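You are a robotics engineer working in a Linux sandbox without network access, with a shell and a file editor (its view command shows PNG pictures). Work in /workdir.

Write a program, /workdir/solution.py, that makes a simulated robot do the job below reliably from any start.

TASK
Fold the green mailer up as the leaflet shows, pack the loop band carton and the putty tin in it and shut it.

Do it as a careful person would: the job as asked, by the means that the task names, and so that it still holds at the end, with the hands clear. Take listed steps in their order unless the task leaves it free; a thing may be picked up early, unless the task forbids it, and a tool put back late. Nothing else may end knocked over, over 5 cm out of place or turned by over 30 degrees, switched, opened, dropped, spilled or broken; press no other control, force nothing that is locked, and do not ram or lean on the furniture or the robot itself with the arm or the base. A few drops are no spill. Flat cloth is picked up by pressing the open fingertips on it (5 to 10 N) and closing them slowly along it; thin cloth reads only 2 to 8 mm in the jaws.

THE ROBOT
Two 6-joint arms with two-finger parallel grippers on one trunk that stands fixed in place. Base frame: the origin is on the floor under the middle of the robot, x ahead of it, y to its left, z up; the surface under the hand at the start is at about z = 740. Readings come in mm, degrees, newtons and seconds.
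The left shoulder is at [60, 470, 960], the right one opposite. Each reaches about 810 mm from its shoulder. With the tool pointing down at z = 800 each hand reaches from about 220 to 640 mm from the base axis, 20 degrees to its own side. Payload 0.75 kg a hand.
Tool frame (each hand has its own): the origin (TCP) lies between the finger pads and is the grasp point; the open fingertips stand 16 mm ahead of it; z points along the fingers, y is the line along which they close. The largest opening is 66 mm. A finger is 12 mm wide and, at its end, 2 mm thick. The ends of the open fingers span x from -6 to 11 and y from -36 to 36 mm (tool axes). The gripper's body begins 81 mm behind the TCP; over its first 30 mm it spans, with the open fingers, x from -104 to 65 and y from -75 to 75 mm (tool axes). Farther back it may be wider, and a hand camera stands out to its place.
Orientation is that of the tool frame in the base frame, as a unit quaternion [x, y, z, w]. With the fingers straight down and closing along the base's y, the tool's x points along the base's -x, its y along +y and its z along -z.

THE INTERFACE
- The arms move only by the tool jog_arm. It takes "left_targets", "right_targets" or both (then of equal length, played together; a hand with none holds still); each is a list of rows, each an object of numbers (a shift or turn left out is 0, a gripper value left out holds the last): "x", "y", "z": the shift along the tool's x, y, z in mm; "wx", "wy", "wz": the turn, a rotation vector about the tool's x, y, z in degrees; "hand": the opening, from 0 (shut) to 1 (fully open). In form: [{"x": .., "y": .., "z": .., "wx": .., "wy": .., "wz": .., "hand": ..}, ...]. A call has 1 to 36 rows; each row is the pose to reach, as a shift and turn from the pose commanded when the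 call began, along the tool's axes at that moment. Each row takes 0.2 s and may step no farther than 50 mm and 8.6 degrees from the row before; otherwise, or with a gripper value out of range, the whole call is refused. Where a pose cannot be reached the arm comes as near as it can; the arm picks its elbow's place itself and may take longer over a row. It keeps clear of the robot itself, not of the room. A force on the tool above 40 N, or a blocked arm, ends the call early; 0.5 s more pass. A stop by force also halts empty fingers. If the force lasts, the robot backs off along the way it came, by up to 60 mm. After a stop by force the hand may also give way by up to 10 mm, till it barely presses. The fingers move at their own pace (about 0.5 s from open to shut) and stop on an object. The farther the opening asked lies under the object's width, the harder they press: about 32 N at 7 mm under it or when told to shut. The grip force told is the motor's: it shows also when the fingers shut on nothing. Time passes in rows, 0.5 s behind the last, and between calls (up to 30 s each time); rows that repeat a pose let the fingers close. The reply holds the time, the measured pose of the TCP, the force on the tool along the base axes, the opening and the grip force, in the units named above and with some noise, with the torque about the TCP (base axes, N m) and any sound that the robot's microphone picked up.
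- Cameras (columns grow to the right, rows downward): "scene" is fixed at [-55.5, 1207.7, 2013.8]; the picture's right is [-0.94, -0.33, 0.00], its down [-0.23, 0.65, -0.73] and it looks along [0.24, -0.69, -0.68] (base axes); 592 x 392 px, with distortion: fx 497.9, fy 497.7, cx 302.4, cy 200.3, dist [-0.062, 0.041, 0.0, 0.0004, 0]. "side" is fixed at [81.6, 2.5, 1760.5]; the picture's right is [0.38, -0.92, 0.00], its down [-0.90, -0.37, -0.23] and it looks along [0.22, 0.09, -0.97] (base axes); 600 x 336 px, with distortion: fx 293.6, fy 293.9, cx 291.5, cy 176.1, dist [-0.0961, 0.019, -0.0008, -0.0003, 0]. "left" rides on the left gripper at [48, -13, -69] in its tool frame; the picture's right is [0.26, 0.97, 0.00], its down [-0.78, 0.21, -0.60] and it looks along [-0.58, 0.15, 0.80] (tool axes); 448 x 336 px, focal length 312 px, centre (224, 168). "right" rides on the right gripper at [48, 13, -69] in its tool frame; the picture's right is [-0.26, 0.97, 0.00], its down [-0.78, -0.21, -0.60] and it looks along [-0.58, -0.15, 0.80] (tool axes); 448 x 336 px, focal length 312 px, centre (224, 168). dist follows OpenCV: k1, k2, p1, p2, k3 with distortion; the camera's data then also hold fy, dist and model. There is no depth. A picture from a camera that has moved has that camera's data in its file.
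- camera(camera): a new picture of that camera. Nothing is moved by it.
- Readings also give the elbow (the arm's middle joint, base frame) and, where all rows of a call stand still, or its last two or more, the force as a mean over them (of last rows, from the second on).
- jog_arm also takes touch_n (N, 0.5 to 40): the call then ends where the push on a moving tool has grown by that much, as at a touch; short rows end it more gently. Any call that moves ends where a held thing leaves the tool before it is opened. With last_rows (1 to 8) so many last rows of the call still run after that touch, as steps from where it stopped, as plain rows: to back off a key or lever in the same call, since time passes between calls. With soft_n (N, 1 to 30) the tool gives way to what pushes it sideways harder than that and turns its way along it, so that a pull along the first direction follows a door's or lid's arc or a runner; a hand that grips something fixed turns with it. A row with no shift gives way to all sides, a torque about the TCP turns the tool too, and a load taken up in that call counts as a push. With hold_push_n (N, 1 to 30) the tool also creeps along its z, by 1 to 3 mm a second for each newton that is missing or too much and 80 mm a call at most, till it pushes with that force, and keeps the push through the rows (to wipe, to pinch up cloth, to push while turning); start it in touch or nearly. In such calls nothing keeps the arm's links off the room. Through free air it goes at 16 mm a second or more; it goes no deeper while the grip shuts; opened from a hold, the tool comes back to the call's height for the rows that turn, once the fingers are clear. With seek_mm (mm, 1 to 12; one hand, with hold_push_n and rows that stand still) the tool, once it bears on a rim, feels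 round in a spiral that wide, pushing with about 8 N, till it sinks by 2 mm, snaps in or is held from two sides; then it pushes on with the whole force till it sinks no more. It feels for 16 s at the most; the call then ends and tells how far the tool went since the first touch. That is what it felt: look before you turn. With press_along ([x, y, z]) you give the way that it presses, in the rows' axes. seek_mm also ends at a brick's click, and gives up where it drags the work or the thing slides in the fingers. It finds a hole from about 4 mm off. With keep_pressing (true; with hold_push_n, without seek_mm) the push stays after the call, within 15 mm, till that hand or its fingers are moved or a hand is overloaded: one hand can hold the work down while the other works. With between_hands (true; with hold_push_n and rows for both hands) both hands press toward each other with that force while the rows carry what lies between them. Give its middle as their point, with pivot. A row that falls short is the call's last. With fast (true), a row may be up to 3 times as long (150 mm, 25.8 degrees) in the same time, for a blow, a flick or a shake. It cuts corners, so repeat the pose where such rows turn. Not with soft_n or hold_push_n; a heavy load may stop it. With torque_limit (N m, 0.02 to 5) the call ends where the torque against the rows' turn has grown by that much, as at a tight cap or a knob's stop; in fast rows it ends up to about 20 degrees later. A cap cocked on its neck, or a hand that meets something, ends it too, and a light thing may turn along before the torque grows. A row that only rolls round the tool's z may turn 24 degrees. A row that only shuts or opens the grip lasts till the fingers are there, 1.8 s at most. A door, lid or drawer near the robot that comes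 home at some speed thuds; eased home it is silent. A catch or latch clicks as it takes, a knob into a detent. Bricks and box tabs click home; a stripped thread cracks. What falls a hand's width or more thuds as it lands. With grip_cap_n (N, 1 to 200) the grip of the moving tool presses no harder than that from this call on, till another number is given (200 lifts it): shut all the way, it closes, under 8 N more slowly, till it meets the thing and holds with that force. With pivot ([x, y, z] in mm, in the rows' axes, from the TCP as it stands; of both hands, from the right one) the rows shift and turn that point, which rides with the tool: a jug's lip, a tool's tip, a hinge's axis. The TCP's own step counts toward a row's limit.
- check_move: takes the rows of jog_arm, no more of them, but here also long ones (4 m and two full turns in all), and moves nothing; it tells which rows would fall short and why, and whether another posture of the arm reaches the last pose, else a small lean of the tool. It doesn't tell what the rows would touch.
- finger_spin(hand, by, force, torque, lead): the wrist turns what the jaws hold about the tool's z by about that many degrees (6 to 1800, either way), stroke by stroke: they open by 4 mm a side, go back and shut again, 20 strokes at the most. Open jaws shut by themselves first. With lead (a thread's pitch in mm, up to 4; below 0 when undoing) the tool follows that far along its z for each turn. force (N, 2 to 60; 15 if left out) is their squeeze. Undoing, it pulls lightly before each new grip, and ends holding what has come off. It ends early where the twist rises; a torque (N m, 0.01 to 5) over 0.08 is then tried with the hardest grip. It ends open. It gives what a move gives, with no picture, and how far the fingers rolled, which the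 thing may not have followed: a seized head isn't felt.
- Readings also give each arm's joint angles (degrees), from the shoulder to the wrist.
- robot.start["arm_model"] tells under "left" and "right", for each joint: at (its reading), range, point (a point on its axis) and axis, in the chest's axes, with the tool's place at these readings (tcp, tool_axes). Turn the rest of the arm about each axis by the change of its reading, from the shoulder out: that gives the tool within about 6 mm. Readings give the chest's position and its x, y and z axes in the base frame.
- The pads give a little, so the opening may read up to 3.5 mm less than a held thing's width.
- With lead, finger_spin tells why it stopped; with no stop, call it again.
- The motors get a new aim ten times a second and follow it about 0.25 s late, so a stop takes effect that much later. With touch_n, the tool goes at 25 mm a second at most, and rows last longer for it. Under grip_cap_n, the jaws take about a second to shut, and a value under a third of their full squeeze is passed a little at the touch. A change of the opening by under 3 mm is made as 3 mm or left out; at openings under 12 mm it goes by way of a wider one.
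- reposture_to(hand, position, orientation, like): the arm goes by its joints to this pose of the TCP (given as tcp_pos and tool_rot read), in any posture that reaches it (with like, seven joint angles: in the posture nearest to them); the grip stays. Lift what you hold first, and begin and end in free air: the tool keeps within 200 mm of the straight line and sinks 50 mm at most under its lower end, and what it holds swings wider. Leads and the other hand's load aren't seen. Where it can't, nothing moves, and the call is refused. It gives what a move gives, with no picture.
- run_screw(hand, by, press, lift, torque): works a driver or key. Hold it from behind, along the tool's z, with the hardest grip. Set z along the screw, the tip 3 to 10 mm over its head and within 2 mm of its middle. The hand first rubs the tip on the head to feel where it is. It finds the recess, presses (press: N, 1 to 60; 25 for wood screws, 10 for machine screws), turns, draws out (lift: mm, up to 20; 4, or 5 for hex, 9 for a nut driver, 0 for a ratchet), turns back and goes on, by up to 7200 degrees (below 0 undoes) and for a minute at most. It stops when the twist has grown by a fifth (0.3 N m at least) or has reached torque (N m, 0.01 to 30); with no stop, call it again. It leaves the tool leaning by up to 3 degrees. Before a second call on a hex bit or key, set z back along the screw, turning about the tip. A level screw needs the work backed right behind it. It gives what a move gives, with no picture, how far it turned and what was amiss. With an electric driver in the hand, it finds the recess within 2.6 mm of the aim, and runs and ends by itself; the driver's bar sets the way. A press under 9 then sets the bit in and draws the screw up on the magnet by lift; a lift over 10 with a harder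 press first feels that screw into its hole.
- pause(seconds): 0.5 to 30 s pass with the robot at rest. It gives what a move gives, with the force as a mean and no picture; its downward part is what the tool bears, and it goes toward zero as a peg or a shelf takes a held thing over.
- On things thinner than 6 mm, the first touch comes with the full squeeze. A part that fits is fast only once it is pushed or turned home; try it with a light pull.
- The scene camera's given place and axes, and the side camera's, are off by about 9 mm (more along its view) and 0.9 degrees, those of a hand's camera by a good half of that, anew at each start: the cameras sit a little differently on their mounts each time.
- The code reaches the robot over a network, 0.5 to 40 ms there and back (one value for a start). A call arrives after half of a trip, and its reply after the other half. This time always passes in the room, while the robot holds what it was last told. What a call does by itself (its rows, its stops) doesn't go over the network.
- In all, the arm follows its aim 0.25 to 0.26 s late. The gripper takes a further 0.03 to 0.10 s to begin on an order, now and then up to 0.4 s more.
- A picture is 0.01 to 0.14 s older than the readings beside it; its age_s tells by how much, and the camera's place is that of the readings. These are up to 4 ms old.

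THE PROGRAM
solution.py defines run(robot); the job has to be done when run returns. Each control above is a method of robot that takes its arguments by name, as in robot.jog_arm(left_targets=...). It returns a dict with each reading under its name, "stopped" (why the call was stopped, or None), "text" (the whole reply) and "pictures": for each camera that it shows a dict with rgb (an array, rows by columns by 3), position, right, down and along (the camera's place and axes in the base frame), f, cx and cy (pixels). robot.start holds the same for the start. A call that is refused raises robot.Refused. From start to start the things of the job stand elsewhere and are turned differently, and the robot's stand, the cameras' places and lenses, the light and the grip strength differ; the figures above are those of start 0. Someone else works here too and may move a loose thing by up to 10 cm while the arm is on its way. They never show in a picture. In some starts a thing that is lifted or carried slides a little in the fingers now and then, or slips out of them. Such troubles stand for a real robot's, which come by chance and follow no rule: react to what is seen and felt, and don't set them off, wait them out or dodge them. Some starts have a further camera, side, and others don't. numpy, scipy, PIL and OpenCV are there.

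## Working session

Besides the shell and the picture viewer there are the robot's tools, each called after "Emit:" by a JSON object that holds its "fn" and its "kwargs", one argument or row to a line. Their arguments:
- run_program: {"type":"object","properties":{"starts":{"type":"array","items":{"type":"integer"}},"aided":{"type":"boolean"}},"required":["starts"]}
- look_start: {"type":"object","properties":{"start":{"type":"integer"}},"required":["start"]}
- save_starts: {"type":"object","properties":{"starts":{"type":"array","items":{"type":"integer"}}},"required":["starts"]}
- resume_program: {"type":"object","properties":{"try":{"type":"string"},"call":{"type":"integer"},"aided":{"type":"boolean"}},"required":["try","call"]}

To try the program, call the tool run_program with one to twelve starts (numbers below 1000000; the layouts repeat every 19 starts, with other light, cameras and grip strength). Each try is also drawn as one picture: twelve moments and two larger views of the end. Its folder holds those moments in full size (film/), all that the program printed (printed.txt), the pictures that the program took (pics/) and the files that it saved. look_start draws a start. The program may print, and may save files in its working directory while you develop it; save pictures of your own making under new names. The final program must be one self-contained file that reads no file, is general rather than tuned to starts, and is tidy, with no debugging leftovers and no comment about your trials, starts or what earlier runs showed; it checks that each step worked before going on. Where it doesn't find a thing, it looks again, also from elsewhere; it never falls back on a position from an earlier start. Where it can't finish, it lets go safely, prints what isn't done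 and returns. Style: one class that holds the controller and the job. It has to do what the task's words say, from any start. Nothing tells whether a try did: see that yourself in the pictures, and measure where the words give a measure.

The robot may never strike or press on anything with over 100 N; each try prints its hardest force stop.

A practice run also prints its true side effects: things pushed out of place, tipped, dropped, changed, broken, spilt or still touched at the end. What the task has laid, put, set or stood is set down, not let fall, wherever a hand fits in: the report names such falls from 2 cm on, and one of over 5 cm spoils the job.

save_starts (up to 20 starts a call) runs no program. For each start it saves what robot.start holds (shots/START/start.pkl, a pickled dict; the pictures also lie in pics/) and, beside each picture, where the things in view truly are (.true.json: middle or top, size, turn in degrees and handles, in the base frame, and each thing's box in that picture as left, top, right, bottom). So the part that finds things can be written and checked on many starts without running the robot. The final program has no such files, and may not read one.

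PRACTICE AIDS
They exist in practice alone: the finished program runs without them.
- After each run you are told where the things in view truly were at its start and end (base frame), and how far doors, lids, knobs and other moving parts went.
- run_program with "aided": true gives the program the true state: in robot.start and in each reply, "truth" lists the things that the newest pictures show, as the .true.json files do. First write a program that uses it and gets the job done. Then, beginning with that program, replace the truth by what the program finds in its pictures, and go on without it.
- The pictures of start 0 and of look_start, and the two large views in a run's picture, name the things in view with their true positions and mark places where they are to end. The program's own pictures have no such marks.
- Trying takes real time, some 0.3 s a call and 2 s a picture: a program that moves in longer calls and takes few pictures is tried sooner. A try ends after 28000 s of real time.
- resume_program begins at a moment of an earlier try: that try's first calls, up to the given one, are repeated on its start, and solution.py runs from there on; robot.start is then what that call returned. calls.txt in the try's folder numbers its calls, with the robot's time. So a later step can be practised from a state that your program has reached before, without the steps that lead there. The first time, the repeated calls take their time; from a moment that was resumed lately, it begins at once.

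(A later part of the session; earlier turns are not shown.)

```bash
cd /workdir; cat src/d_fold.py
```

```text
    # ---------------------------------------------------------------- ways to hold and to fold

    def finger(self, hand, point, slope, heading=0.0, gap=0.0, push=(0, 0, 0), roll=0.0):
        """The pose with the lower fingertip at a point of the mailer's frame.

        The hand comes from its own side, sloping down, turned toward the lid by heading. Its camera
        is on the side of the front wall, unless it is rolled about the fingers.
        """
        level = self.way(sin(heading), -SIDE[hand] * cos(heading), 0)
        fingers, upward = cos(slope) * level - sin(slope) * Z, sin(slope) * level + cos(slope) * Z
        R = tool_axes(fingers, SIDE[hand] * np.cross(Z, -level)) @ turn(SIDE[hand] * roll * Z)
        return Pose(self.at(*point) + upward * gap / 2, R, gap, self.way(*push))

    def carried(self, pose, name, before, after):
        """The pose that a hand takes when the panel that it holds goes from one set of angles to another."""
        (R0, shift0), (R1, shift1) = folded(name, before), folded(name, after)
        frame = about_z(np.radians(self.box[2]))
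        return pose._replace(p=self.at(*R1 @ R0.T @ (self.local(pose.p) - shift0) + shift1),
                             R=frame @ R1 @ R0.T @ frame.T @ pose.R)

    def press(self, poses, force):
        """Lowers closed fingers to these poses on the card, and presses."""
        self.move(**{hand: pose._replace(p=pose.p + 8 * Z) for hand, pose in poses.items()}, speed=100)
        self.move(**{hand: [pose._replace(p=pose.p + Z, push=-f * Z) for f in (0, force)] for hand, pose in poses.items()},
                  speed=25, rest=1)

    def let_up(self, hands, height=25):
        """Takes the push off fingers before lifting them, so that they drag nothing along."""
        paths = {}
        for hand in hands:
            aim = self.aim[hand]
            free = aim._replace(p=np.append(self.pose(hand).p[:2], aim.p[2]), push=(0, 0, 0))
            self.aim[hand] = free._replace(push=(0, 0, aim.push[2]))
            paths[hand] = [self.aim[hand], free, free, free._replace(p=free.p + height * Z)]
        self.move(**paths, speed=80)

    def slide(self, goal, hands=HANDS):
        """Takes the mailer to another place, with the hands that press on it or hold it."""
        start, aims = self.box.copy(), {hand: self.aim[hand] for hand in hands}
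        paths = {hand: [] for hand in hands}
        for t in np.linspace(0, 1, 7):
            box = start + t * (goal - start)
            R = about_z(np.radians(box[2] - start[2]))
            for hand, aim in aims.items():
                p = np.append(box[:2], TABLE) + R @ (aim.p - np.append(start[:2], TABLE))
                paths[hand].append(aim._replace(p=p, R=R @ aim.R))
        for hand, path in paths.items():
            drags = [unit(b.p - a.p + 1e-9) * TABLE_FRICTION * -a.push[2] for a, b in zip(path, path[1:])]
            paths[hand] = [pose._replace(push=pose.push + drag) for pose, drag in zip(path, drags[:1] + drags)] + path[-1:]
        self.move(**paths, speed=60, spin=15, rest=1)
        self.box = np.array(goal, float)

    def hold(self, hand, holder, force, **others):
        """Puts a hand down on the card to keep it in place, while the other hand gets ready."""
        self.swing(**{hand: holder._replace(p=holder.p + 70 * Z)}, **others)
        self.press({hand: holder}, force)

    def tip(self, hand):
        """Where the lower fingertip is, in the mailer's frame."""
        pose = self.pose(hand)
        return self.local(pose.p - pose.R[:, 1] * np.sign(pose.R[2, 1]) * self.aim[hand].gap / 2)

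    def pry(self, hand, creases, edge, top, roll=0.0):
        """Lifts a flat panel's edge so far that its crease keeps it off the table; tells whether it came along.

        An upright finger is set on the table, slid against the edge and raised a little. That leaves
        a chink under the edge, which the finger, now leaning back, catches for the second lift.
        """
        helper, held = OTHER[hand], self.aim[OTHER[hand]]
        inward = -np.array([*PANELS[creases[-1]].outward, 0.0])
        heading, stand = 90 * inward[0], np.array([*edge, 0.5]) - 4 * inward

        def lifter(point, slope, force=0.0, down=0.0):
            return self.finger(hand, point, slope, heading, OPENING, force * inward - down * Z, roll)

        def meet_edge(slope):
            self.move(**{hand: [lifter(stand + 4 * Z, slope), lifter(stand, slope), lifter(stand, slope, down=2)]},
                      speed=30, rest=1)
            table = self.tip(hand)[2]
            for lift in (-0.5, 0.0, 0.4):
                self.move(**{hand: lifter((*edge, table + lift), slope, 4)}, speed=20, rest=1)
                if (self.tip(hand) - stand) @ inward > 2:
                    break
            return np.append(self.tip(hand)[:2], table)

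        self.move(**{hand: lifter(stand + 8 * Z, 80)}, speed=100)
        touch = meet_edge(80)
        for height in np.arange(3, 7.1):
            self.move(**{hand: lifter(touch + height * Z, 80, 4)}, speed=20)
            if self.tip(hand)[2] > touch[2] + 1 + len(creases):
                break
        self.move(**{hand: [lifter(touch + 2.5 * Z, 80)] * 2 + [lifter(stand + 2.5 * Z, 80)]}, speed=10)
        self.note('chink', height, self.tsum())
        touch = meet_edge(72)
        arc = []
        for bend in np.linspace(0, top, 7):
            R, shift = folded(creases[-1], dict.fromkeys(creases, bend))
            arc.append((touch + R @ [*edge, 0] + shift - [*edge, 0], max(72, 6 + bend * len(creases))))
        forces = np.array([5.5, 5.5, 5.5, 5, 4, 3.5, 3]) * (1.0 if len(creases) == 1 else 0.7)
        self.move(**{hand: [lifter(*stop, force) for stop, force in zip(arc, forces)],
                     helper: held._replace(push=held.push - self.way(*2.5 * inward))}, speed=30, rest=2)
        end, slope = arc[-1]
        overrun = (self.tip(hand) - end) @ inward
        self.note('pry', (touch - stand) @ inward, self.tip(hand) - end, self.tsum())
        away = [(point - 2 * inward, slope) for point, slope in arc[-1:3:-1]]
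        self.move(**{hand: [lifter(*stop) for stop in away] + [lifter(np.append(stand[:2], away[-1][0][2]) - 10 * inward, 72)],
                     helper: held}, speed=30)
        return overrun < 5

    def under(self, name, edge, angles, face, depth):
        """Where a fingertip is when a panel's edge bears on the finger, depth away from the tip.

        face is how steep that side of the finger is; a steeper panel bears on the tip itself.
        """
        R, shift = folded(name, angles)
        outward = np.array([*PANELS[name].outward, 0.0])
        along = R @ outward
        if along @ outward > cos(face) and along[2] >= -0.5:
            along = cos(face) * outward + sin(face) * Z
        return R @ np.array([*edge, 0.0]) + shift - depth * along

    def withdraw(self, **lengths):
        """Draws the hands back along their fingers."""
        self.move(**{hand: self.aim[hand]._replace(p=self.aim[hand].p - length * self.aim[hand].R[:, 2], push=(0, 0, 0))
                     for hand, length in lengths.items()})

    # ---------------------------------------------------------------- the steps of the leaflet

    def shift_blank(self, goal):
        poses = {hand: self.finger(hand, (60, 75 * SIDE[hand], CARD), 58) for hand in HANDS}
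        self.swing(**{hand: pose._replace(p=pose.p + 80 * Z) for hand, pose in poses.items()})
        self.press(poses, 7)
        self.slide(np.array(goal, float))
        self.let_up(HANDS, 60)

    def raise_back(self):
        """Takes the lid by a wing and with it bends the back wall far over, so that it stays upright."""
        def grip(back, wing, force=0.0):
            fingers = -(sin(20) * X + cos(20) * Y)
            flat = Pose(self.at(*np.array([212, 140.7, CARD / 2]) + 16 * fingers),
                        tool_axes(self.way(*fingers), self.way(1, 0, 0)), 0.0, self.way(-force * sin(back), 0, force * cos(back)))
            return self.carried(flat, 'left wing', {}, {'left wing': wing, 'back': back, 'lid': -back / 50})

        def presser(back, force=0.0, off=0.0):
            tip = self.local(self.on('back', (114, -60, -1 - off), {'back': back}))
            return self.finger('right', tip, 65, -30, push=-force * Z)

        self.hold('right', self.finger('right', (190, -40, CARD), 55, 20), 14,
                  left=self.finger('left', (198, 145, 70), 80, 0, OPENING))
        for _ in range(3):
            if self.pry('left', ['left wing'], (198, 140.7), 45):
                break
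        self.note('pried', self.tsum())
        self.let_up(['right'], 70)
        taken = grip(0, 42)
        upward = taken.R[:, 1] * np.sign(taken.R[2, 1])
        entry = [Pose(self.at(212 + 0.36 * (v - 140), v, w) + 17 * upward, taken.R, 34.0)
                 for v, w in ((160, 70), (150, 12), (143, 3.5), (132, 4.5))]
        self.hold('right', self.finger('right', (-30, -140, CARD), 45, 10), 12, left=entry[0])
        self.move(left=entry[1], speed=80)
        self.move(left=entry[2:] + [taken._replace(gap=34.0)], speed=25)
        self.move(left=taken, rest=4)
        self.move(left=[grip(*a, 1) for a in ((8, 40), (20, 35), (35, 28), (50, 20), (65, 12))], speed=60, spin=25)
        self.slide(np.array([410.0, 0, 0]))
        self.move(left=[grip(*a, 2) for a in ((80, 5), (95, 0), (110, -8), (125, -16), (145, -28))], speed=60, spin=25)
        self.let_up(['right'], 40)
        self.withdraw(right=60)
        self.move(right=[presser(140, off=90), presser(140, off=15)])
        self.move(right=[presser(140), presser(140, 4)], speed=30)
        self.move(left=[grip(back, -30, 1) for back in (152, 159, 166)],
                  right=[presser(back, 10) for back in (148, 156, 164)], speed=20, rest=2)
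        self.note('crushed', self.tsum())
        self.shot('side')
        self.reading = self.robot.pause(seconds=15)
        self.move(left=[grip(back, -30, 1) for back in (159, 150, 140)],
                  right=[presser(156, 4), presser(148), presser(140, off=15)], speed=30)
        self.move(right=presser(140, off=60))
        self.withdraw(right=110)
        self.swing(right=self.park_pose('right'))
        self.move(left=[grip(*a) for a in ((120, -15), (100, -8), (88, -5))], speed=60, spin=25)
        self.note('back', self.tsum())
        self.move(left=self.aim['left']._replace(gap=40.0), rest=3)
        self.withdraw(left=60)
        self.angles.update({'back': 88, 'left wing': -3})

    def raise_front(self):
        def pusher(angle, force=0.0, off=0.0):
            tip = self.under('front', (-124.1, -50), {'front': angle}, 68, 11) - off * X
            slant = np.interp(angle, (40, 90, 135), (80, 110, 165))
            push = force * np.array([sin(slant), 0, cos(slant)])
            return self.finger('left', np.append(tip[:2], max(tip[2], 2.0)), 70, 90, 36, push, 180)

        self.hold('right', self.finger('right', (-25, -85, CARD), 45), 14,
                  left=self.finger('left', (-128, -30, 70), 80, 90, OPENING, roll=180))
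        for _ in range(3):
            if self.pry('left', ['front'], (-124.1, -30), 45, 180):
                break
        self.note('pried', self.tsum())
        self.let_up(['right'])
        self.press({'right': self.finger('right', (15, -88, CARD), 45)}, 18)
        held = self.aim['right']
        self.move(left=pusher(15, off=12), speed=80)
        sweep = [(15, 0), (15, 2), (30, 3), (45, 4), (60, 4), (75, 4), (90, 4.5), (105, 5), (120, 5.5), (135, 7)]
        self.move(left=[pusher(*stop) for stop in sweep], speed=30,
                  right=[held._replace(push=held.push - pusher(*stop).push * [1, 1, 0]) for stop in sweep])
        self.note('swept', self.tsum())
        self.let_up(['right'], 15)
        self.withdraw(right=60)
        self.move(left=[pusher(angle, 10) for angle in (145, 155, 164)], speed=20, rest=2)
        self.note('crushed', self.tsum())
        self.shot('side')
        self.reading = self.robot.pause(seconds=15)
        self.move(left=[pusher(150, 4), pusher(135, 2)] + [pusher(angle) for angle in (120, 105, 90)], speed=40)
        self.withdraw(left=60)
        self.angles['front'] = 92

    def fold_ear(self, hand, end, angle):
        """Sweeps an ear of the standing front or back wall in, this far, and lets it spring back."""
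        name, side = f'{hand} {end} ear', SIDE[hand]
        outward = 1 if end == 'back' else -1

        def pusher(bend, off=0.0, force=0.0):
            angles = {**self.angles, name: bend}
            R = folded(name, angles)[0]
            heading = np.interp(bend, (-40, 0, 30, 60, 145), (-26, -20, 0, 20, 20) if end == 'back' else (60, 45, 35, 20, 20))
            pose = self.finger(hand, (0, 0, 0), 42, heading, push=force * R[:, 2])
            normal = self.way(*R[:, 2])
            reach = 5 * abs(normal @ pose.R[:, 0]) + 2 * abs(normal @ pose.R[:, 1])
            return pose._replace(p=self.on(name, (76 * outward, 138 * side, -reach - off), angles))

        now = self.angles[name]
        ready = pusher(now, 16)
        wide = ready._replace(p=ready.p - 70 * ready.R[:, 2] + self.way(0, 60 * side, 0))
        self.swing(**{hand: wide})
        self.move(**{hand: [ready._replace(p=ready.p - 50 * ready.R[:, 2]), ready]}, speed=100)
        self.move(**{hand: [pusher(bend, force=max(bend, 0) / 120) for bend in np.linspace(now, angle, 13)]}, speed=50)
        self.reading = self.robot.pause(seconds=10)
        self.note('held', self.tsum())
        self.move(**{hand: [pusher(bend) for bend in np.linspace(angle, 60, 5)]}, speed=60)
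        self.withdraw(**{hand: 90})
        self.angles[name] = 0.58 * angle

    def clamp_pose(self, hand, angle, gap, back=0.0, push=(0, 0, 0)):
        pose = self.finger(hand, (-61.5, 58 * SIDE[hand], 50), 50, roll=90, push=push)
        pose = self.carried(pose, 'front', {'front': 90}, {'front': angle})
        return pose._replace(p=pose.p - back * pose.R[:, 2], gap=gap)

    def clamp(self, hand, **others):
        """Takes the front wall by its top, stands it upright and presses the mailer down with it."""
        now = self.angles['front']
        self.swing(**{hand: self.clamp_pose(hand, now, 30, 80)}, **others)
        self.move(**{hand: self.clamp_pose(hand, now, 30)}, speed=80)
        self.move(**{hand: self.clamp_pose(hand, now, 0)}, rest=4)
        self.move(**{hand: self.clamp_pose(hand, 87, 0)}, speed=30)
        if np.abs(self.box - STATION).max() > 6:
            self.slide(STATION, [hand])
        self.move(**{hand: self.clamp_pose(hand, 87, 0, push=(0, 0, -12))}, rest=2)
        self.angles['front'] = 87

    def unclamp(self, hand):
        here = self.pose(hand)
        self.move(**{hand: [here._replace(gap=0.0)] * 2 + [here._replace(gap=30.0)]}, rest=3)
        self.withdraw(**{hand: 80})

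    def roller(self, hand, wall, roll, slope, tilt, force=0.0, astride=0.0, off=0.0):
        """The pose with the inner fingertip on the lining, when the wall and the two creases of its top stand so.

        With astride, the other finger stands outside the wall, that far from its top.
        """
        side, name = SIDE[hand], hand + ' lining'
        rim = min(0.7 * roll, 92)
        angles = {hand + ' wall': wall, hand + ' rim': rim, name: roll - rim}
        depth = np.interp(wall + roll, (0, 70, 195, 240), (8, 20, 18, 13))
        tip = self.under(name, (0, 228.5 * side), angles, slope + 22, depth) + off * side * Y
        R = turn(-tilt * Y) @ turn((slope - 90) * side * X) @ tool_axes(-Z, -X)
        gap = 0.0
        if astride:
            gap = min(OPENING, ([tip[0] - (66 - tip[2]) * np.tan(np.radians(tilt)), (99.8 + astride) * side, 66] - tip) @ R[:, 1] * side)
        R = turn(self.box[2] * Z) @ R
        return Pose(self.at(*tip[:2], max(tip[2], 3.0)) + side * R[:, 1] * gap / 2, R, gap,
                    self.way(*force * folded(name, angles)[0][:, 2]))

    def fold_side(self, hand):
        side = SIDE[hand]
        self.swing(**{hand: self.finger(hand, (-10, 232 * side, 70), 80, 0, OPENING)})
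        self.pry(hand, [hand + part for part in (' wall', ' rim', ' lining')], (-10, 228.5 * side), 27)
        self.note('pried', self.tsum())
        self.move(**{hand: self.roller(hand, 4, 8, 45, 0, off=15)}, speed=80)
        self.move(**{hand: [self.roller(hand, 4, 8, 45, 0)] + [self.roller(hand, *state) for state in LIFT_PATH]}, speed=30)
        self.tuck_side(hand)

    def tuck_side(self, hand):
        """Turns the lining down, squeezes its foot over the slots and leans the pinch, which drives the tabs in."""
        def pinch(slope):
            pose = self.roller(hand, 90, 180, slope, 28, astride=1)
            return pose._replace(p=pose.p + (3 - 0.45 * (slope - 105)) * Z, gap=0.0)

        self.move(**{hand: [self.roller(hand, *state) for state in TUCK_PATH]}, speed=30)
        self.note('rolled', self.tsum())
        self.clicks = 0
        self.move(**{hand: [pinch(105)._replace(gap=26.0), pinch(105)]}, rest=4, speed=20)
        self.note('pinched', self.tsum())
        for slope in (111, 117):
            self.move(**{hand: pinch(slope)}, rest=2, spin=12)
            self.note('leaned', self.clicks, self.tsum())
            if self.clicks >= 2:
                break
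        self.move(**{hand: self.aim[hand]._replace(gap=40.0)}, rest=3)
        self.move(**{hand: self.aim[hand]._replace(p=self.aim[hand].p + self.way(-35, 0, 80))})
        self.angles.update({hand + part: 90.0 for part in (' wall', ' rim', ' lining', ' front ear', ' back ear')})
```

```bash
cd /workdir; cat src/c_calib.py src/c_see.py; ls src
```

```text
    # ---------------------------------------------------------------- finding the flat blank

    def look(self, hand):
        picture = dict(self.robot.camera(camera=hand)['pictures'][hand], hand=hand, q=self.joints(hand))
        picture['green'], picture['chroma'] = greenness(picture['rgb']), chroma(picture['rgb'])
        return picture

    def find_blank(self, views):
        """Place and heading of the flat blank from (picture, camera) pairs, and how well it fits."""
        cell = 4.0
        xs, ys = np.arange(-150, 800, cell), np.arange(-700, 700, cell)
        grid = np.stack([*np.meshgrid(xs, ys), np.full((len(ys), len(xs)), TABLE + CARD)], -1)
        votes = np.zeros(grid.shape[:2], np.float32)
        for picture, camera in views:
            green, light = greenness(picture['rgb']), picture['rgb'].mean(-1)
            card = green > 0.1
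            level = np.median(light[card]) if card.sum() > 200 else 80.0
            vote = card.astype(np.float32) - (~card & (light > 1.15 * level))
            votes += sample(vote, project(picture, *camera, grid)) * ((grid - camera[0]) @ camera[1][:, 2] > 50)
        votes, best = np.clip(votes, -1, 1), (0.0, None)
        for heading in np.arange(-60, 61, 2.0):
            shape = np.zeros((171, 171), np.uint8)
            corners = OUTLINE @ about_z(np.radians(heading))[:2, :2].T / cell + 85
            cv2.fillPoly(shape, [np.int32(np.round(corners * 8))], 1, shift=3)
            template = 2.0 * shape - cv2.dilate(shape, np.ones((11, 11), np.uint8))
            score = cv2.matchTemplate(votes, template.astype(np.float32), cv2.TM_CCORR) / np.abs(template).sum()
            row, column = np.unravel_index(score.argmax(), score.shape)
            if score.max() > best[0]:
                best = score.max(), np.array([xs[column + 85], ys[row + 85], heading])
        return best[1], best[0]

    def trace_outline(self, picture, ranges):
        """Fits a hand camera's pose to the flat blank's outline; gives the edge points found."""
        points, ways = (np.column_stack([a, np.zeros(len(a))]) for a in edge_points(OUTLINE, 3.0))
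        points, outward = points + CARD * Z, np.cross(Z, ways)
        green = picture['green'] / max(0.15, np.median(picture['green'][picture['green'] > 0.1]))
        usable = self.clear_view[picture['hand']].astype(np.float32)
        place, axes = self.true_camera(picture['hand'], picture['q'])
        place, axes = self.local(place), about_z(-np.radians(self.box[2])) @ axes
        pivot, x = place - 100 * axes[:, 2], np.zeros(6)

        def camera(x):
            R = turn(x[3:] / 3.5)
            return pivot + R @ (place - pivot) + x[:3], R @ axes

        for reach in ranges:
            pixels, normals = edge_normals(picture, camera(x), points, ways, outward)
            shifts = np.arange(-reach - 2, reach + 2.1, 0.5)
            line = pixels[:, None] + shifts[:, None] * normals[:, None]
            g, free = sample(green, line), sample(usable, line) > 0.99
            falls = ((g[:, 4:-5] >= 0.5) & (g[:, 5:-4] < 0.5) & (g[:, :-9] > 0.6) & (g[:, 9:] < 0.35)
                     & free[:, :-9] & free[:, 9:])
            shift = shifts[4:-5][np.where(falls, np.abs(shifts[4:-5]), np.inf).argmin(1)] + 0.25
            ahead = (points - camera(x)[0]) @ camera(x)[1][:, 2] > 30
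            found = falls.any(1) & ahead
            if reach <= 5:
                fine, height = half_level(picture['chroma'], pixels + shift[:, None] * normals, normals)
                shift, found = shift + fine, found & (height > 8)
            if found.sum() < 30:
                return None
            seen, edges, normals = points[found], (pixels + shift[:, None] * normals)[found], normals[found]
            fit = least_squares(
                lambda x: np.append(((project(picture, *camera(x), seen) - edges) * normals).sum(1), x * reach / 150),
                x, loss='cauchy', f_scale=max(0.5, reach / 4))
            x = fit.x
        good = np.flatnonzero(np.abs(fit.fun[:-6]) < 1)
        in_view = (sample(usable, pixels) > 0.99) & ahead
        if len(good) < max(40, 0.6 * in_view.sum()):
            return None
        good = good[np.linspace(0, len(good) - 1, 40).astype(int)]
        return dict(picture, points=seen[good], edges=edges[good], normals=normals[good])

    def trace_fingers(self, hand, pictures):
        """Finds the open fingers' outlines, and with them where the camera sits on the hand."""
        backdrop = cv2.GaussianBlur(np.max([p['chroma'] for p in pictures], 0), (0, 0), 0.6)
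        dark = np.max([p['rgb'].mean(-1) for p in pictures], 0)
        fingers = (backdrop < 0.35 * np.percentile(backdrop, 70)) & (dark < 0.75 * np.percentile(dark, 90))
        self.clear_view[hand] = ~ndimage.binary_dilation(ndimage.binary_opening(fingers, iterations=2), iterations=4)
        t = np.linspace(0.2, 0.8, 6)[:, None]
        lines = np.vstack([FINGER_LINES, FINGER_LINES * [1, -1, 1]])
        points = np.vstack([a + t * (b - a) for a, b in lines])
        ways = np.repeat([unit(b - a) for a, b in lines], len(t), 0)
        inward = np.repeat([X, -Z, -X] * 2, len(t), 0)
        place, axes = self.mount[hand]
        picture = pictures[0]
        pixels, normals = edge_normals(picture, (place, axes), points, ways, inward)
        shifts = np.stack(np.meshgrid(*[np.arange(-15, 15.1, 1.0)] * 3), -1).reshape(-1, 1, 3)
        tries = project(picture, place, axes, points - shifts)
        soft = cv2.GaussianBlur(backdrop, (0, 0), 2.0)
        x = shifts[(sample(soft, tries - 3 * normals) - sample(soft, tries + 3 * normals)).sum(1).argmax(), 0]
        for _ in range(4):
            pixels, normals = edge_normals(picture, (place + x, axes), points, ways, inward)
            shift, height = half_level(backdrop, pixels, normals)
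            found = height > 8
            edges = pixels + np.clip(shift, -3, 3)[:, None] * normals
            fit = least_squares(lambda x: ((project(picture, place + x, axes, points) - edges) * normals).sum(1)[found],
                                x, loss='soft_l1')
            x = fit.x
        if found.mean() < 0.7 or np.median(np.abs(fit.fun)) > 0.8:
            return False
        self.errors[hand][12:15] = x
        self.sightings.append(dict(picture, q=None, points=points[found], edges=edges[found], normals=normals[found]))
        return True

    def adjust(self):
        """Fits both arms' errors and the blank's place to all sightings."""
        spread = np.tile([3, 2, 2, 3, 3, 3, 3, 3, 3, 0.5, 0.5, 0.5, 6, 6, 6, 0.3, 0.3, 0.3], 2)

        def misses(x):
            errors, heading = dict(zip(HANDS, x[:36].reshape(2, 18))), about_z(np.radians(x[38]))
            parts = [0.6 * x[:36] / spread]
            for s in self.sightings:
                e, points = errors[s['hand']], s['points']
                if s['q'] is None:
                    place, axes = self.mount[s['hand']]
                    camera = place + e[12:15], turn(e[15:18]) @ axes
                else:
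                    camera, points = self.true_camera(s['hand'], s['q'], e), points @ heading.T + [*x[36:38], TABLE]
                parts.append(((project(s, *camera, points) - s['edges']) * s['normals']).sum(1) * 0.5)
            return np.concatenate(parts)

        fit = least_squares(misses, np.concatenate([self.errors['left'], self.errors['right'], self.box]), method='lm')
        self.errors, self.box = dict(zip(HANDS, fit.x[:36].reshape(2, 18))), fit.x[36:]
        for hand in HANDS:
            self.aim[hand] = self.pose(hand)._replace(gap=self.aim[hand].gap)
        return 2 * np.sqrt(np.mean(fit.fun[36:] ** 2))

    def view_pose(self, hand, spot, distance, tilt, heading, roll):
        """The hand's pose from which its camera sees the spot in the middle of the picture."""
        outward = np.arctan2(*(spot - shoulder(hand))[1::-1]) + np.radians(SIDE[hand] * heading)
        R = about_z(outward) @ turn(-tilt * Y) @ turn(SIDE[hand] * roll * Z) @ tool_axes(-Z, -X)
        place, axes = self.mount[hand]
        return Pose(spot - distance * R @ axes[:, 2] + R @ (TIP - place), R, OPENING)

    def park_pose(self, hand):
        return Pose(np.array([340.0, 400.0 * SIDE[hand], 980.0]), tool_axes(-Z, -X), OPENING)

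    def survey(self):
        """Finds the blank and, by looking at it from many sides, the errors of arms and cameras."""
        for hand in HANDS:
            self.anchor(hand)
        self.swing(**{hand: self.park_pose(hand) for hand in HANDS})
        fixed = [self.robot.camera(camera=c)['pictures'][c] for c in self.robot.start['pictures'] if c not in HANDS]
        self.box, score = self.find_blank([(picture, camera_pose(picture)) for picture in fixed])
        self.note('blank', self.box, score)
        for hand in HANDS:
            pictures = []
            for u, v, distance, *angles in SURVEY_VIEWS:
                for step in (0, 25, 50, 75):
                    spot = self.at(u, SIDE[hand] * v, 0) + step * SIDE[hand] * Y
                    pose = self.view_pose(hand, spot, distance, *angles)
                    pose.p[:] += max(0, 25 - self.room(pose)) * (X + Z) + max(0, TABLE + 60 - pose.p[2]) * Z
                    if self.joints_for(hand, pose) is not None:
                        self.swing(**{hand: pose})
                        pictures.append(self.look(hand))
                        break
            self.swing(**{hand: self.park_pose(hand)})
            self.note('fingers', self.trace_fingers(hand, pictures))
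            self.take_in(pictures)

    def take_in(self, pictures):
        """Adds the pictures to the sightings; each that fits makes the others easier to fit."""
        waiting = list(pictures)
        for _ in range(2):
            for picture in list(waiting):
                sighting = self.trace_outline(picture, (45, 30, 20, 12, 8, 5, 3, 3))
                if sighting:
                    self.sightings.append(sighting)
                    waiting = [p for p in waiting if p is not picture]
                    miss = self.adjust()
                self.note('traced', sighting is not None, sighting and miss)


    # ---------------------------------------------------------------- following the mailer as it is folded

    def camera_on(self, picture, box):
        """A picture's camera in the frame of a mailer that lies at box."""
        place, axes = self.true_camera(picture['hand'], picture['q'])
        back = about_z(-np.radians(box[2]))
        return back @ (place - [*box[:2], TABLE]), back @ axes

    def match_edges(self, picture, box, shape, reach):
        """The card's edges that should show in a picture, and where green ends near each (nan if nowhere)."""
        place, axes = camera = self.camera_on(picture, box)
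        points = borders(shape)
        pixels = project(picture, *camera, points)
        which = np.flatnonzero((sample(picture['usable'], pixels) > 0.99) & ((points - place) @ axes[:, 2] > 30))
        if not len(which):
            return which, np.zeros((0, 2)), np.zeros((0, 2)), np.zeros(0)
        points, pixels = points[which], pixels[which]
        normals = (project(picture, *camera, borders(shape, which, 0.5)) - pixels)[:, ::-1] * [-1, 1]
        normals /= np.linalg.norm(normals, axis=1)[:, None] + 1e-9
        beside = pixels[:, None] + np.array([-2.4, -1.0, 1.0, 2.4])[:, None] * normals[:, None]
        depth, green = (a.reshape(-1, 4) for a in cast(shape, place, rays_of(picture, axes, beside)))
        shows = ((green[:, 0] == green[:, 1]) & (green[:, 1] != green[:, 2]) & (green[:, 2] == green[:, 3])
                 & (np.abs(depth[:, 1:3].min(1) - np.linalg.norm(points - place, axis=1)) < 8))
        which, pixels, normals = which[shows], pixels[shows], (normals * np.where(green[:, :1], 1, -1))[shows]
        shifts = np.arange(-reach - 2, reach + 2.1, 0.5)
        line = pixels[:, None] + shifts[:, None] * normals[:, None]
        g, free = sample(picture['green'], line), sample(picture['usable'], line) > 0.99
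        falls = ((g[:, 4:-5] >= 0.45) & (g[:, 5:-4] < 0.45) & (g[:, :-9] > 0.55) & (g[:, 7:-2] < 0.35)
                 & free[:, :-9] & free[:, 9:])
        shift = shifts[4:-5][np.where(falls, np.abs(shifts[4:-5]), np.inf).argmin(1)] + 0.25
        profile = sample(picture['chroma'], pixels[:, None] + (shift[:, None] + np.arange(-2.5, 2.6, 0.5))[..., None] * normals[:, None])
        slope = np.maximum(-np.diff(profile), 0) ** 2 + 1e-6
        shift += slope @ np.arange(-2.25, 2.3, 0.5) / slope.sum(1)
        return which, pixels, normals, np.where(falls.any(1), shift, np.nan)

    def fit_mailer(self, pictures, box, angles, doubts, ranges=(16, 10, 6, 4, 3)):
        """Fits the mailer's place and the creases named in doubts (degrees) to the edges in the pictures.

        Gives place, angles, the doubt left in each of them, and the share of the edges that were found.
        """
        names = list(doubts)
        start = np.array([*box, *(angles[name] for name in names)], float)
        spread, x = np.array([8, 8, 2.5, *doubts.values()], float), start.copy()
        for reach in ranges:
            states = [x] + [x + 0.1 * step for step in np.eye(len(x))]
            shapes = [shaped({**angles, **dict(zip(names, state[3:]))}) for state in states]
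            slopes, misses = [], []
            for picture in pictures:
                which, pixels, normals, shift = self.match_edges(picture, x[:3], shapes[0], reach)
                moved = [project(picture, *self.camera_on(picture, state[:3]), borders(shape, which))
                         for state, shape in zip(states[1:], shapes[1:])]
                slopes.append(10 * ((np.array(moved) - pixels) * normals).sum(-1).T)
                misses.append(shift)
            slopes, misses = np.vstack(slopes), np.concatenate(misses)
            expected, found = len(misses), ~np.isnan(misses)
            slopes, misses, step = slopes[found], misses[found], np.zeros(len(x))
            for scale in np.geomspace(reach / 2, max(0.6, reach / 8), 8):
                weights = 0.25 / (1 + ((misses - slopes @ step) / scale) ** 2) / max(1.0, scale)
                normal = slopes.T @ (weights[:, None] * slopes) + np.diag(spread ** -2)
                step = np.linalg.solve(normal, slopes.T @ (weights * misses) + (start - x) / spread ** 2)
            x = x + step
        share = (np.abs(misses - slopes @ step) < 1.5).sum() / max(expected, 60)
        left = dict(zip(['x', 'y', 'heading', *names], np.sqrt(np.diag(np.linalg.inv(normal)))))
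        return x[:3], {**angles, **dict(zip(names, x[3:]))}, left, share

    def prepared(self, picture, hand, q):
        green = greenness(picture['rgb'])
        level = max(0.15, np.median(green[green > 0.1])) if (green > 0.1).any() else 0.3
        return dict(picture, hand=hand, q=q, green=green / level, chroma=chroma(picture['rgb']),
                    usable=self.clear_view[hand].astype(np.float32))

    def watch_pose(self, hand):
        return self.view_pose(hand, self.at(0, 50 * SIDE[hand], 20), 350, 5, 0, 0)

    def locate(self, doubts=None, hands=HANDS):
        """Looks at the mailer from where the hands are and renews its place and its crease angles."""
        pictures = []
        for hand in hands:
            picture = self.robot.camera(camera=hand)['pictures'][hand]
            pictures.append(self.prepared(picture, hand, self.joints(hand)))
        doubts = {**{name: 4.0 for name, angle in self.angles.items() if abs(angle) > 3}, **(doubts or {})}
        self.box, self.angles, left, share = self.fit_mailer(pictures, self.box, self.angles, doubts)
        self.located(doubts, left, share)

    def inspect(self, doubts=None):
        self.swing(**{hand: self.watch_pose(hand) for hand in HANDS})
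        self.locate(doubts)
a_head.py
b_arm.py
c_calib.py
c_see.py
d_fold.py
```

```bash
cd /workdir; cat dev/d.py dev/h.py dev/e32.py dev/dry.py dev/core.py dev/mk2.sh dev/last.sh dev/tr.py; cat dev/clash.py
```

```text
import pickle, time, traceback
class Spy:
    def __init__(s,robot,dev): s._r=robot; s._d=dev; s.start=robot.start; s.Refused=robot.Refused
    def __getattr__(s,name):
        def call(**kw):
            r=getattr(s._r,name)(**kw); s._d.seen(name,kw,r); return r
        return call
def fmt(v,d=0):
    if isinstance(v,(np.ndarray,list,tuple)): return ','.join(fmt(t,d) for t in v)
    if isinstance(v,(float,np.floating)): return f'{v:.{d}f}'
    return str(v)
class Dev(MailerPacker):
    def __init__(s,robot):
        s.f=open('log.txt','w'); s.rec=[]; s.n=0; s.tag=''; s.loud=False; s.ta={}; s.truth=robot.start.get('truth'); s.snaps={}; s.tbox=None
        if 'arm_model' in robot.start and len(robot.start.get('pictures',{}))>2: MailerPacker.__init__(s,Spy(robot,s))
        else: s.robot=Spy(robot,s); s.reading=robot.start
    def note(s,*a): print(s.n,*[fmt(x,2) for x in a],file=s.f,flush=True)
    def tsum(s):
        t=s.truth or []; o=[]
        for x in t:
            n=x['name']
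            if n=='green mailer': s.tbox=np.array([*x['centre'][:2],x['yaw']+90.]); o.append('@%d,%d,%d y%d t%d'%(*x['centre'],x['yaw']+90,x['tilt']))
            elif 'now' in x:
                k=''.join(w[0] for w in n.split()[2:]).upper(); s.ta[k]=x['now']
                if abs(x['now'])>0.5: o.append(k+':%g'%x['now'])
        return ' '.join(sorted(o))
    def seen(s,name,kw,r):
        s.n+=1
        if 'truth' in r: s.truth=r['truth']
        d=dict(kind='cam' if name=='camera' else name,n=s.n,tag=s.tag,cam=kw.get('camera'),reply=dict(r),state={k:v for k,v in s.reading.items() if k not in('pictures','text','truth')},box=None if s.box is None else s.box.copy(),errors={h:e.copy() for h,e in s.errors.items()})
        s.rec.append(d); t=s.tsum()
        if name=='camera' and s.loud: s.note('cam',kw['camera'],s.tag,t)
    def play(s,plan):
        stop=MailerPacker.play(s,plan); ok=not stop; r=s.reading
        extra=[l[:110] for l in r['text'].split('\n') if not l.startswith(('t:','left_','right_','chest','left joints allow','right joints allow','truth','stops so'))]
        s.rec[-1]['cmd']=dict(s.command); s.rec[-1]['aim']={h:tuple(a) for h,a in s.aim.items()}
        if s.loud or not ok or extra:
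            o=[]
            for h,rows in plan.items():
                a=rows[-1][0]; p=s.pose(h); B=about_z(-np.radians(s.box[2])) if s.box is not None else np.eye(3)
                o.append(f"{h[0]} {fmt(s.local(a.p)) if s.box is not None else ''} e {fmt(B@(p.p-a.p),1)} F {fmt(B@r[h+'_ft_force'])} g{p.gap:.0f}")
            s.note(s.tag,' | '.join(o),(r['stopped'] or '')[:60],*extra,s.tsum())
        return stop
    def shot(s,*cams,tag=None):
        if tag is not None: s.tag=tag
        for c in cams: s.robot.camera(camera=c)
    SKIP=('robot','f','rec','snaps','reading','truth','ta')
    def snap(s,name):
        st={k:v for k,v in s.__dict__.items() if k not in s.SKIP}; st['aim']={h:tuple(a) for h,a in s.aim.items()}
        pickle.dump(st,open(f'snap_{name}.pkl','wb')); s.note('SNAP',name)
    def restore(s,run,name):
        st=pickle.load(open(f'/workdir/runs/{run}/snap_{name}.pkl','rb')); s.__dict__.update(st); s.aim={h:Pose(*a) for h,a in st['aim'].items()}
def finger(d,uvw,f,inward,gap,push=(0,0,0),cam=-1):
    """pose with the outer finger's inner tip edge at uvw; inward = way toward the other finger"""
    z=unit(d.way(*f)); y=d.way(*inward); y=unit(y-z*(y@z)); R=tool_axes(z,cam*np.cross(y,z))
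    return Pose(d.at(*uvw)+y*gap/2,R,gap,d.way(*push))
def run(robot):
    d=Dev(robot)
    try: main(d)
    except Exception: d.note(traceback.format_exc()[-700:])
    finally: pickle.dump(d.rec,open('rec.pkl','wb'))
TN={'front':'FW','back':'BW','lid':'L','flap':'TF'}
for _h in HANDS:
    for _a,_b in (('front ear','FE'),('back ear','BE'),('wall','OW'),('rim','WT'),('lining','IW'),('wing','LW')): TN[_h+' '+_a]=_h[0].upper()+_b
def sync(d):
    d.shot('side'); d.note('sync',d.tbox-d.box,d.tsum()); d.box=d.tbox.copy(); d.angles={k:d.ta.get(v,0.) for k,v in TN.items()}
def wait(d,s): d.reading=d.robot.pause(seconds=s); d.note('waited',d.tsum())
def _located(s,doubts,left,share):
    s.tsum(); s.note('LOC',s.box,'vs',s.tbox,'share',share,' '.join(f"{TN[k]}={s.angles[k]:.1f}~{left[k]:.1f}({s.ta.get(TN[k])})" for k in doubts))
Dev.located=_located
def start(d,run,name):
    d.clicks=0; d.restore(run,name); d.loud=False
    if not isinstance(d.__dict__.get('angles'),dict) or 'front' not in d.angles: d.angles=dict.fromkeys(TN,0.)
_mr=MailerPacker.motor_rows
def _motor_rows(s,hand,poses):
    worst=min((min(g for g in card_gap(s,p,s.angles) if g[1]!='finger') for p in poses[::2]+poses[-1:]))
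    hh=min(hand_gap(p,s.aim[OTHER[hand]]) for p in poses[-1:])
    if worst[0]<2: s.note('  CLASH',hand,*worst)
    return _mr(s,hand,poses)
Dev.motor_rows=_motor_rows

_ts=Dev.tsum
def _tsum(s):
    t=_ts(s); return ' '.join(w for w in t.split() if ':' not in w or abs(float(w.split(':')[1]))>2)
Dev.tsum=_tsum
def main(d):
    start(d,'048_start16','side'); d.angles.update({'right wall':89.6,'right rim':80,'right lining':100,'right front ear':89.5,'right back ear':89.5})
    d.locate(None,['right'])
    p=d.finger('right',(-5,-95,67),60,10)
    d.swing(right=p._replace(p=p.p+50*Z)); d.press({'right':p},10); d.note('10N',d.tip('right'),d.tsum())
    d.move(right=d.aim['right']._replace(push=-22*Z),rest=3); d.note('22N',d.tip('right'),d.tsum())
    d.let_up(['right'],50); d.note('off',d.tsum())
    d.unclamp('left'); d.inspect(); d.clamp('right'); d.swing(left=d.watch_pose('left')); d.locate(None,['left'])
    d.fold_side('left'); d.unclamp('right'); d.inspect(); d.shot('scene','side'); d.snap('box')
exec(open('/workdir/dev/core.py').read())
import inspect as _i
class _R:
    def __init__(s,d): s.d=d
    def pause(s,**k): return s.d.reading
class Dry(MailerPacker):
    lim=6
    def __init__(s,box,angles={}):
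        MailerPacker.__init__(s,stub(16).robot); s.robot=_R(s); s.box=np.array(box,float); s.angles.update(angles); s.lines={}; s.T=0
        s.aim={h:s.park_pose(h) for h in HANDS}
    def note(s,*a): pass
    def tsum(s): return ''
    def shot(s,*a,**k): pass
    def locate(s,*a,**k): pass
    def pose(s,h): return s.aim[h] if h in s.aim and hasattr(s,'lines') else MailerPacker.pose(s,h)
    def joints(s,h): return s.joints_for(h,s.aim[h]) if hasattr(s,'lines') else MailerPacker.joints(s,h)
    def motor_rows(s,h,poses): return [(p,0,0) for p in poses]
    def play(s,plan):
        fr=[f for f in _i.stack()[2:] if f.function not in('move','swing','withdraw','press','hold','let_up','<module>')]
        where=' '.join(f'{f.function}:{f.lineno}' for f in fr[:2][::-1]) if fr else 'top'
        n=len(next(iter(plan.values()))); s.T+=n*0.2+0.5; bad={}
        for k in list(range(0,n,2))+[n-1]:
            for h,rows in plan.items(): s.aim[h]=rows[k][0]
            for h in plan:
                p=s.aim[h]; j=jmargin(h,p)
                if j<0: q=inverse(h,p.p-p.R@TIP,p.R); bad[h[0]+' joints']=min(bad.get(h[0]+' joints',(99,)),(j,fmt(np.degrees(q)) if q is not None else ''))
                for g,a,b in card_gap(s,p,s.angles,('table',)):
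                    if g<s.lim and (a!='finger' or (s.fingers and b not in s.touch and g<2)): key=f'{h[0]} {a}/{b}'; bad[key]=min(bad.get(key,(99,)),(g,k/n))
            g,a,b=hand_gap(s.aim['left'],s.aim['right'])
            if g<20: bad['hh']=min(bad.get('hh',(99,)),(g,a+'/'+b))
        if bad: print(where,'; '.join(f'{k} {fmt(v[0])} ({fmt(v[1],1)})' for k,v in bad.items()))
        return 0
    fingers=False; touch=()
import pickle,sys,json,glob
exec(''.join(open(f).read() for f in sorted(glob.glob('/workdir/src/*.py'))))
exec(open('/workdir/dev/d.py').read())
sys.path.insert(0,'/workdir/dev')
from mont import load
np.set_printoptions(precision=1,suppress=True,linewidth=200)
class Stub:
    Refused=Exception
def stub(k):
    r=Stub(); r.start=pickle.load(open(f'/workdir/shots/{k}/start.pkl','rb')); m=MailerPacker(r); m.note=lambda *a:None; return m
def truth(k):
    o={}
    for f in glob.glob(f'/workdir/shots/{k}/pics/*.true.json'):
        j=json.load(open(f))
        for x in (j['things'] if isinstance(j,dict) else j): o.setdefault(x['name'],x)
    return o
exec(open('/workdir/dev/clash.py').read())
#!/bin/sh
cd /workdir; cat src/*.py dev/d.py dev/clash.py "$@" > solution.py; python3 -m py_compile solution.py
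#!/bin/bash
# prints the log of the newest run from line $1 on
cd /workdir; R=$(ls -d runs/* | tail -1); echo $R; paste -s $R/log.txt | sed 's/\t>>/ >>/g; s/\t/\n/g; s/  */ /g' | tail -n +${1:-1} | cut -c1-${2:-260}
exec(open('/workdir/dev/core.py').read())
rec=load(sys.argv[1]); a,b=map(int,sys.argv[2].split('-')); keys=sys.argv[3].split(',') if len(sys.argv)>3 else None
for r in rec:
    if a<=r['n']<=b:
        o=[]
        for x in r['reply'].get('truth',[]):
            if x['name']=='green mailer': o.append('@%d,%d,%d y%d t%d'%(*x['centre'],x['yaw']+90,x['tilt']))
            elif 'now' in x:
                k=''.join(w[0] for w in x['name'].split()[2:]).upper()
                if (keys is None and abs(x['now'])>2) or (keys and k in keys): o.append(f"{k}:{x['now']}")
        print(r['n'],r['kind'][:5],r['reply'].get('t'),*sorted(o))
def _grid(lo,hi,n=4):
    g=np.stack(np.meshgrid(*[np.linspace(a,b,max(2,int((b-a)/14)+1)) for a,b in zip(lo,hi)]),-1).reshape(-1,3)
    return g[(np.isclose(g,lo)|np.isclose(g,hi)).any(1)]
_PARTS=[(n,_grid(*p)) for n,p in zip(('rail','cam','housing','motor'),HAND_PARTS)]
def hand_points(pose):
    f=[]
    for z in np.arange(0,-82,-8.):
        t=16-z; k=min(t,26)/26; e=max(0,t-26)/71
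        for x in (-1-8.6*k-8*e,4,8.9+5.6*k+5*e):
            for y in (2.2*k+2*e,1.7+10.6*k+14*e):
                for s in (-1,1): f.append((x,s*((pose.gap or 0)/2+y),z))
    return [(n,pose.p+(P-TIP)@pose.R.T) for n,P in _PARTS+[('finger',np.array(f))]]
_SD=ndimage.distance_transform_edt(np.pad(SHEET[::4,::4]==0,60,constant_values=True))
def card_gap(d,pose,angles,skip=()):
    out=[]
    T,S=shaped(angles)
    for n,P in hand_points(pose):
        L=(P-[*d.box[:2],TABLE])@about_z(np.radians(d.box[2]))
        out.append((L[:,2].min(),n,'table')); out.append((np.maximum(P[:,0]-STAND_FRONT,P[:,2]-STAND_TOP).min(),n,'stand'))
        for k,name in enumerate(PANELS):
            if n=='finger' and name in skip: continue
            q=(L-S[k])@T[k]; c=np.clip(q,BOUNDS[k,0],BOUNDS[k,1]); ij=np.int32(c[:,:2]-SHEET_CORNER+60.5)
            out.append((np.hypot(np.linalg.norm(q-c,axis=1),_SD[ij[:,1],ij[:,0]]).min(),n,name))
    return sorted(o for o in out if not(o[1]=='finger' and o[2]=='table' and 'table' in skip))
def hand_gap(a,b):
    from scipy.spatial import cKDTree
    return min((cKDTree(P).query(Q)[0].min(),n,m) for n,P in hand_points(a) for m,Q in hand_points(b))
def report(d,angles,skip=(),lim=15,**poses):
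    o=[]
    for h,p in poses.items():
        q=inverse(h,p.p-p.R@TIP,p.R); g=card_gap(d,p,angles,skip)
        o.append(f"{h[0]} {'UNREACH' if q is None else fmt(np.degrees(q[2:]))} "+' '.join(f'{n}/{m}:{v:.0f}' for v,n,m in g[:3] if v<lim))
    if len(poses)==2: o.append('hh %.0f %s/%s'%hand_gap(*poses.values()))
    return ' | '.join(o)
def jmargin(h,p):
    q=inverse(h,p.p-p.R@TIP,p.R)
    if q is None: return -50
    q=np.degrees(q); return min(q[2]-35,q[4]-8,126-q[4],175-abs(q[3]),175-abs(q[5]),70-q[1])
```

```bash
cd /workdir; ls runs | tail -5; ls runs/049_start16 runs/049_start16/pics | tail -30; bash dev/last.sh | tail -12; cat dev/mont.py; ls start0/pics
```

```text
045_start16
046_start16
047_start16
048_start16
049_start16
runs/049_start16:
calls.txt
film
film.png
log.txt
pics
printed.txt
rec.pkl
snap_box.pkl
solution.py

runs/049_start16/pics:
292_right.json
292_right.png
293_right.json
293_right.png
303_left.json
303_left.png
304_right.json
304_right.png
311_left.json
311_left.png
337_left.json
337_left.png
338_right.json
338_right.png
339_scene.json
339_scene.png
340_side.json
340_side.png
269 pried @389,1,742 y-1 t0 BW:88.4 FW:87.9 LFE:84 LLW:-5.5 LOW:18.4 RFE:89.5 RIW:92.6 ROW:89.6 RWT:86.8
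272 CLASH left 1.03 cam front
273 rolled @389,1,742 y-1 t0 BW:88.5 FW:88 LBE:89.5 LFE:89.5 LIW:68.1 LLW:-5.5 LOW:89.1 LWT:94.2 RFE:89.5 RIW:92.6 ROW:89.6 RWT:86.8
273 CLASH left 0.01 cam front
274 pinched @389,1,742 y-1 t0 BW:88.5 FW:87.7 LBE:90 LFE:90 LIW:111 LLW:-5.5 LOW:90.4 LWT:69 RFE:89.5 RIW:92.6 ROW:89.6 RWT:86.7
274 CLASH left 0.00 cam front
275 leaned 0 @388,1,742 y0 t0 BW:88.6 FW:87.7 LBE:90 LFE:90 LIW:105.6 LLW:-5.5 LOW:90.4 LWT:74.6 RFE:89.5 RIW:92.6 ROW:89.6 RWT:86.7
275 CLASH left 0.00 cam front
276 leaned 0 @388,1,742 y0 t0 BW:88.6 FW:87.7 LBE:90 LFE:90 LIW:104.5 LLW:-5.5 LOW:90.4 LWT:75.7 RFE:89.5 RIW:92.6 ROW:89.6 RWT:86.7
276 CLASH left 0.00 cam front
283 LOC 394.05,7.50,-0.44 vs 388.00,2.00,0.00 share 0.74 FW=87.4~0.3(88.1) BW=88.3~0.8(88.6) L=6.0~1.4(5.2) LFE=90.0~4.0(89.6) LBE=90.0~4.0(89.6) LOW=90.3~0.6(89.7) LWT=90.1~4.0(76.0) LIW=90.0~4.0(103.2) LLW=-5.6~1.5(-5.5) RFE=89.3~4.0(89.5) RBE=89.5~4.0(None)
285 SNAP box
import sys,pickle,cv2,numpy as np,glob
# mont.py run [n n n] : montage of the recorded pictures
def load(run):
    run=str(run); n,_,st=run.partition(':'); g=sorted(glob.glob(f'/workdir/runs/{int(n):03d}_start{st or "*"}'))[0]
    f=glob.glob(g+'/**/rec.pkl',recursive=True)[0]
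    return pickle.load(open(f,'rb'))
if __name__=='__main__':
    a=sys.argv[1:]; sc=1.0; cols=3; out='a'
    o=[x for x in a if '=' in x]; a=[x for x in a if '=' not in x]; cams=None; crop=None
    for x in o:
        k,v=x.split('=')
        if k=='s': sc=float(v)
        if k=='c': cols=int(v)
        if k=='o': out=v
        if k=='cam': cams=v.split(',')
        if k=='crop': crop=[int(t) for t in v.split(',')]
    rec=load(a[0]); ns=[]
    for x in a[1:]:
        if '-' in x: p,q=x.split('-'); ns+=list(range(int(p),int(q)+1))
        else: ns.append(int(x))
    ims=[]
    for r in rec:
        if r['kind']=='cam' and (not ns or r['n'] in ns) and (not cams or r['cam'] in cams):
            im=r['reply']['pictures'][r['cam']]['rgb'][:,:,::-1]
            if r['cam'] in('left','right'): im=im[::-1,::-1]
            if crop: im=im[crop[1]:crop[3],crop[0]:crop[2]]
            im=cv2.resize(im,None,fx=sc,fy=sc,interpolation=cv2.INTER_CUBIC if sc>1 else cv2.INTER_AREA).copy()
            cv2.putText(im,f"{r['n']} {r['cam']} {r['tag']}",(4,16),0,0.55,(0,0,255),2); ims.append(im)
    H=max(i.shape[0] for i in ims); W=max(i.shape[1] for i in ims); cols=min(cols,len(ims))
    M=np.zeros((H*((len(ims)+cols-1)//cols),W*cols,3),np.uint8)
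    for k,i in enumerate(ims): M[H*(k//cols):H*(k//cols)+i.shape[0],W*(k%cols):W*(k%cols)+i.shape[1]]=i
    cv2.imwrite(f'/workdir/dev/{out}.png',M); print(M.shape)
000_left.json
000_left.png
000_right.json
000_right.png
000_scene.json
000_scene.png
000_side.json
000_side.png
```

View /workdir/start0/pics/000_scene.png

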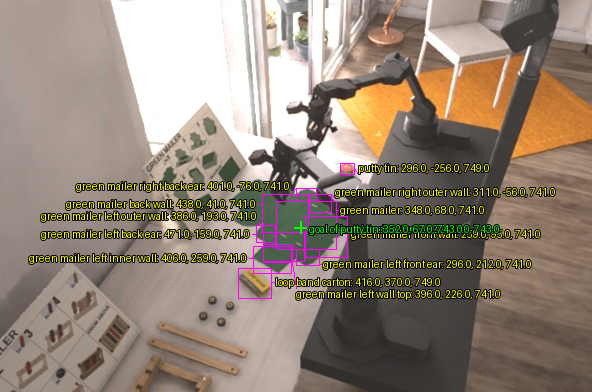

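```bash
cd /workdir; python3 dev/mont.py 49 282 283 284 285 c=2 s=1.3
```

```text
(1020, 1560, 3)
```

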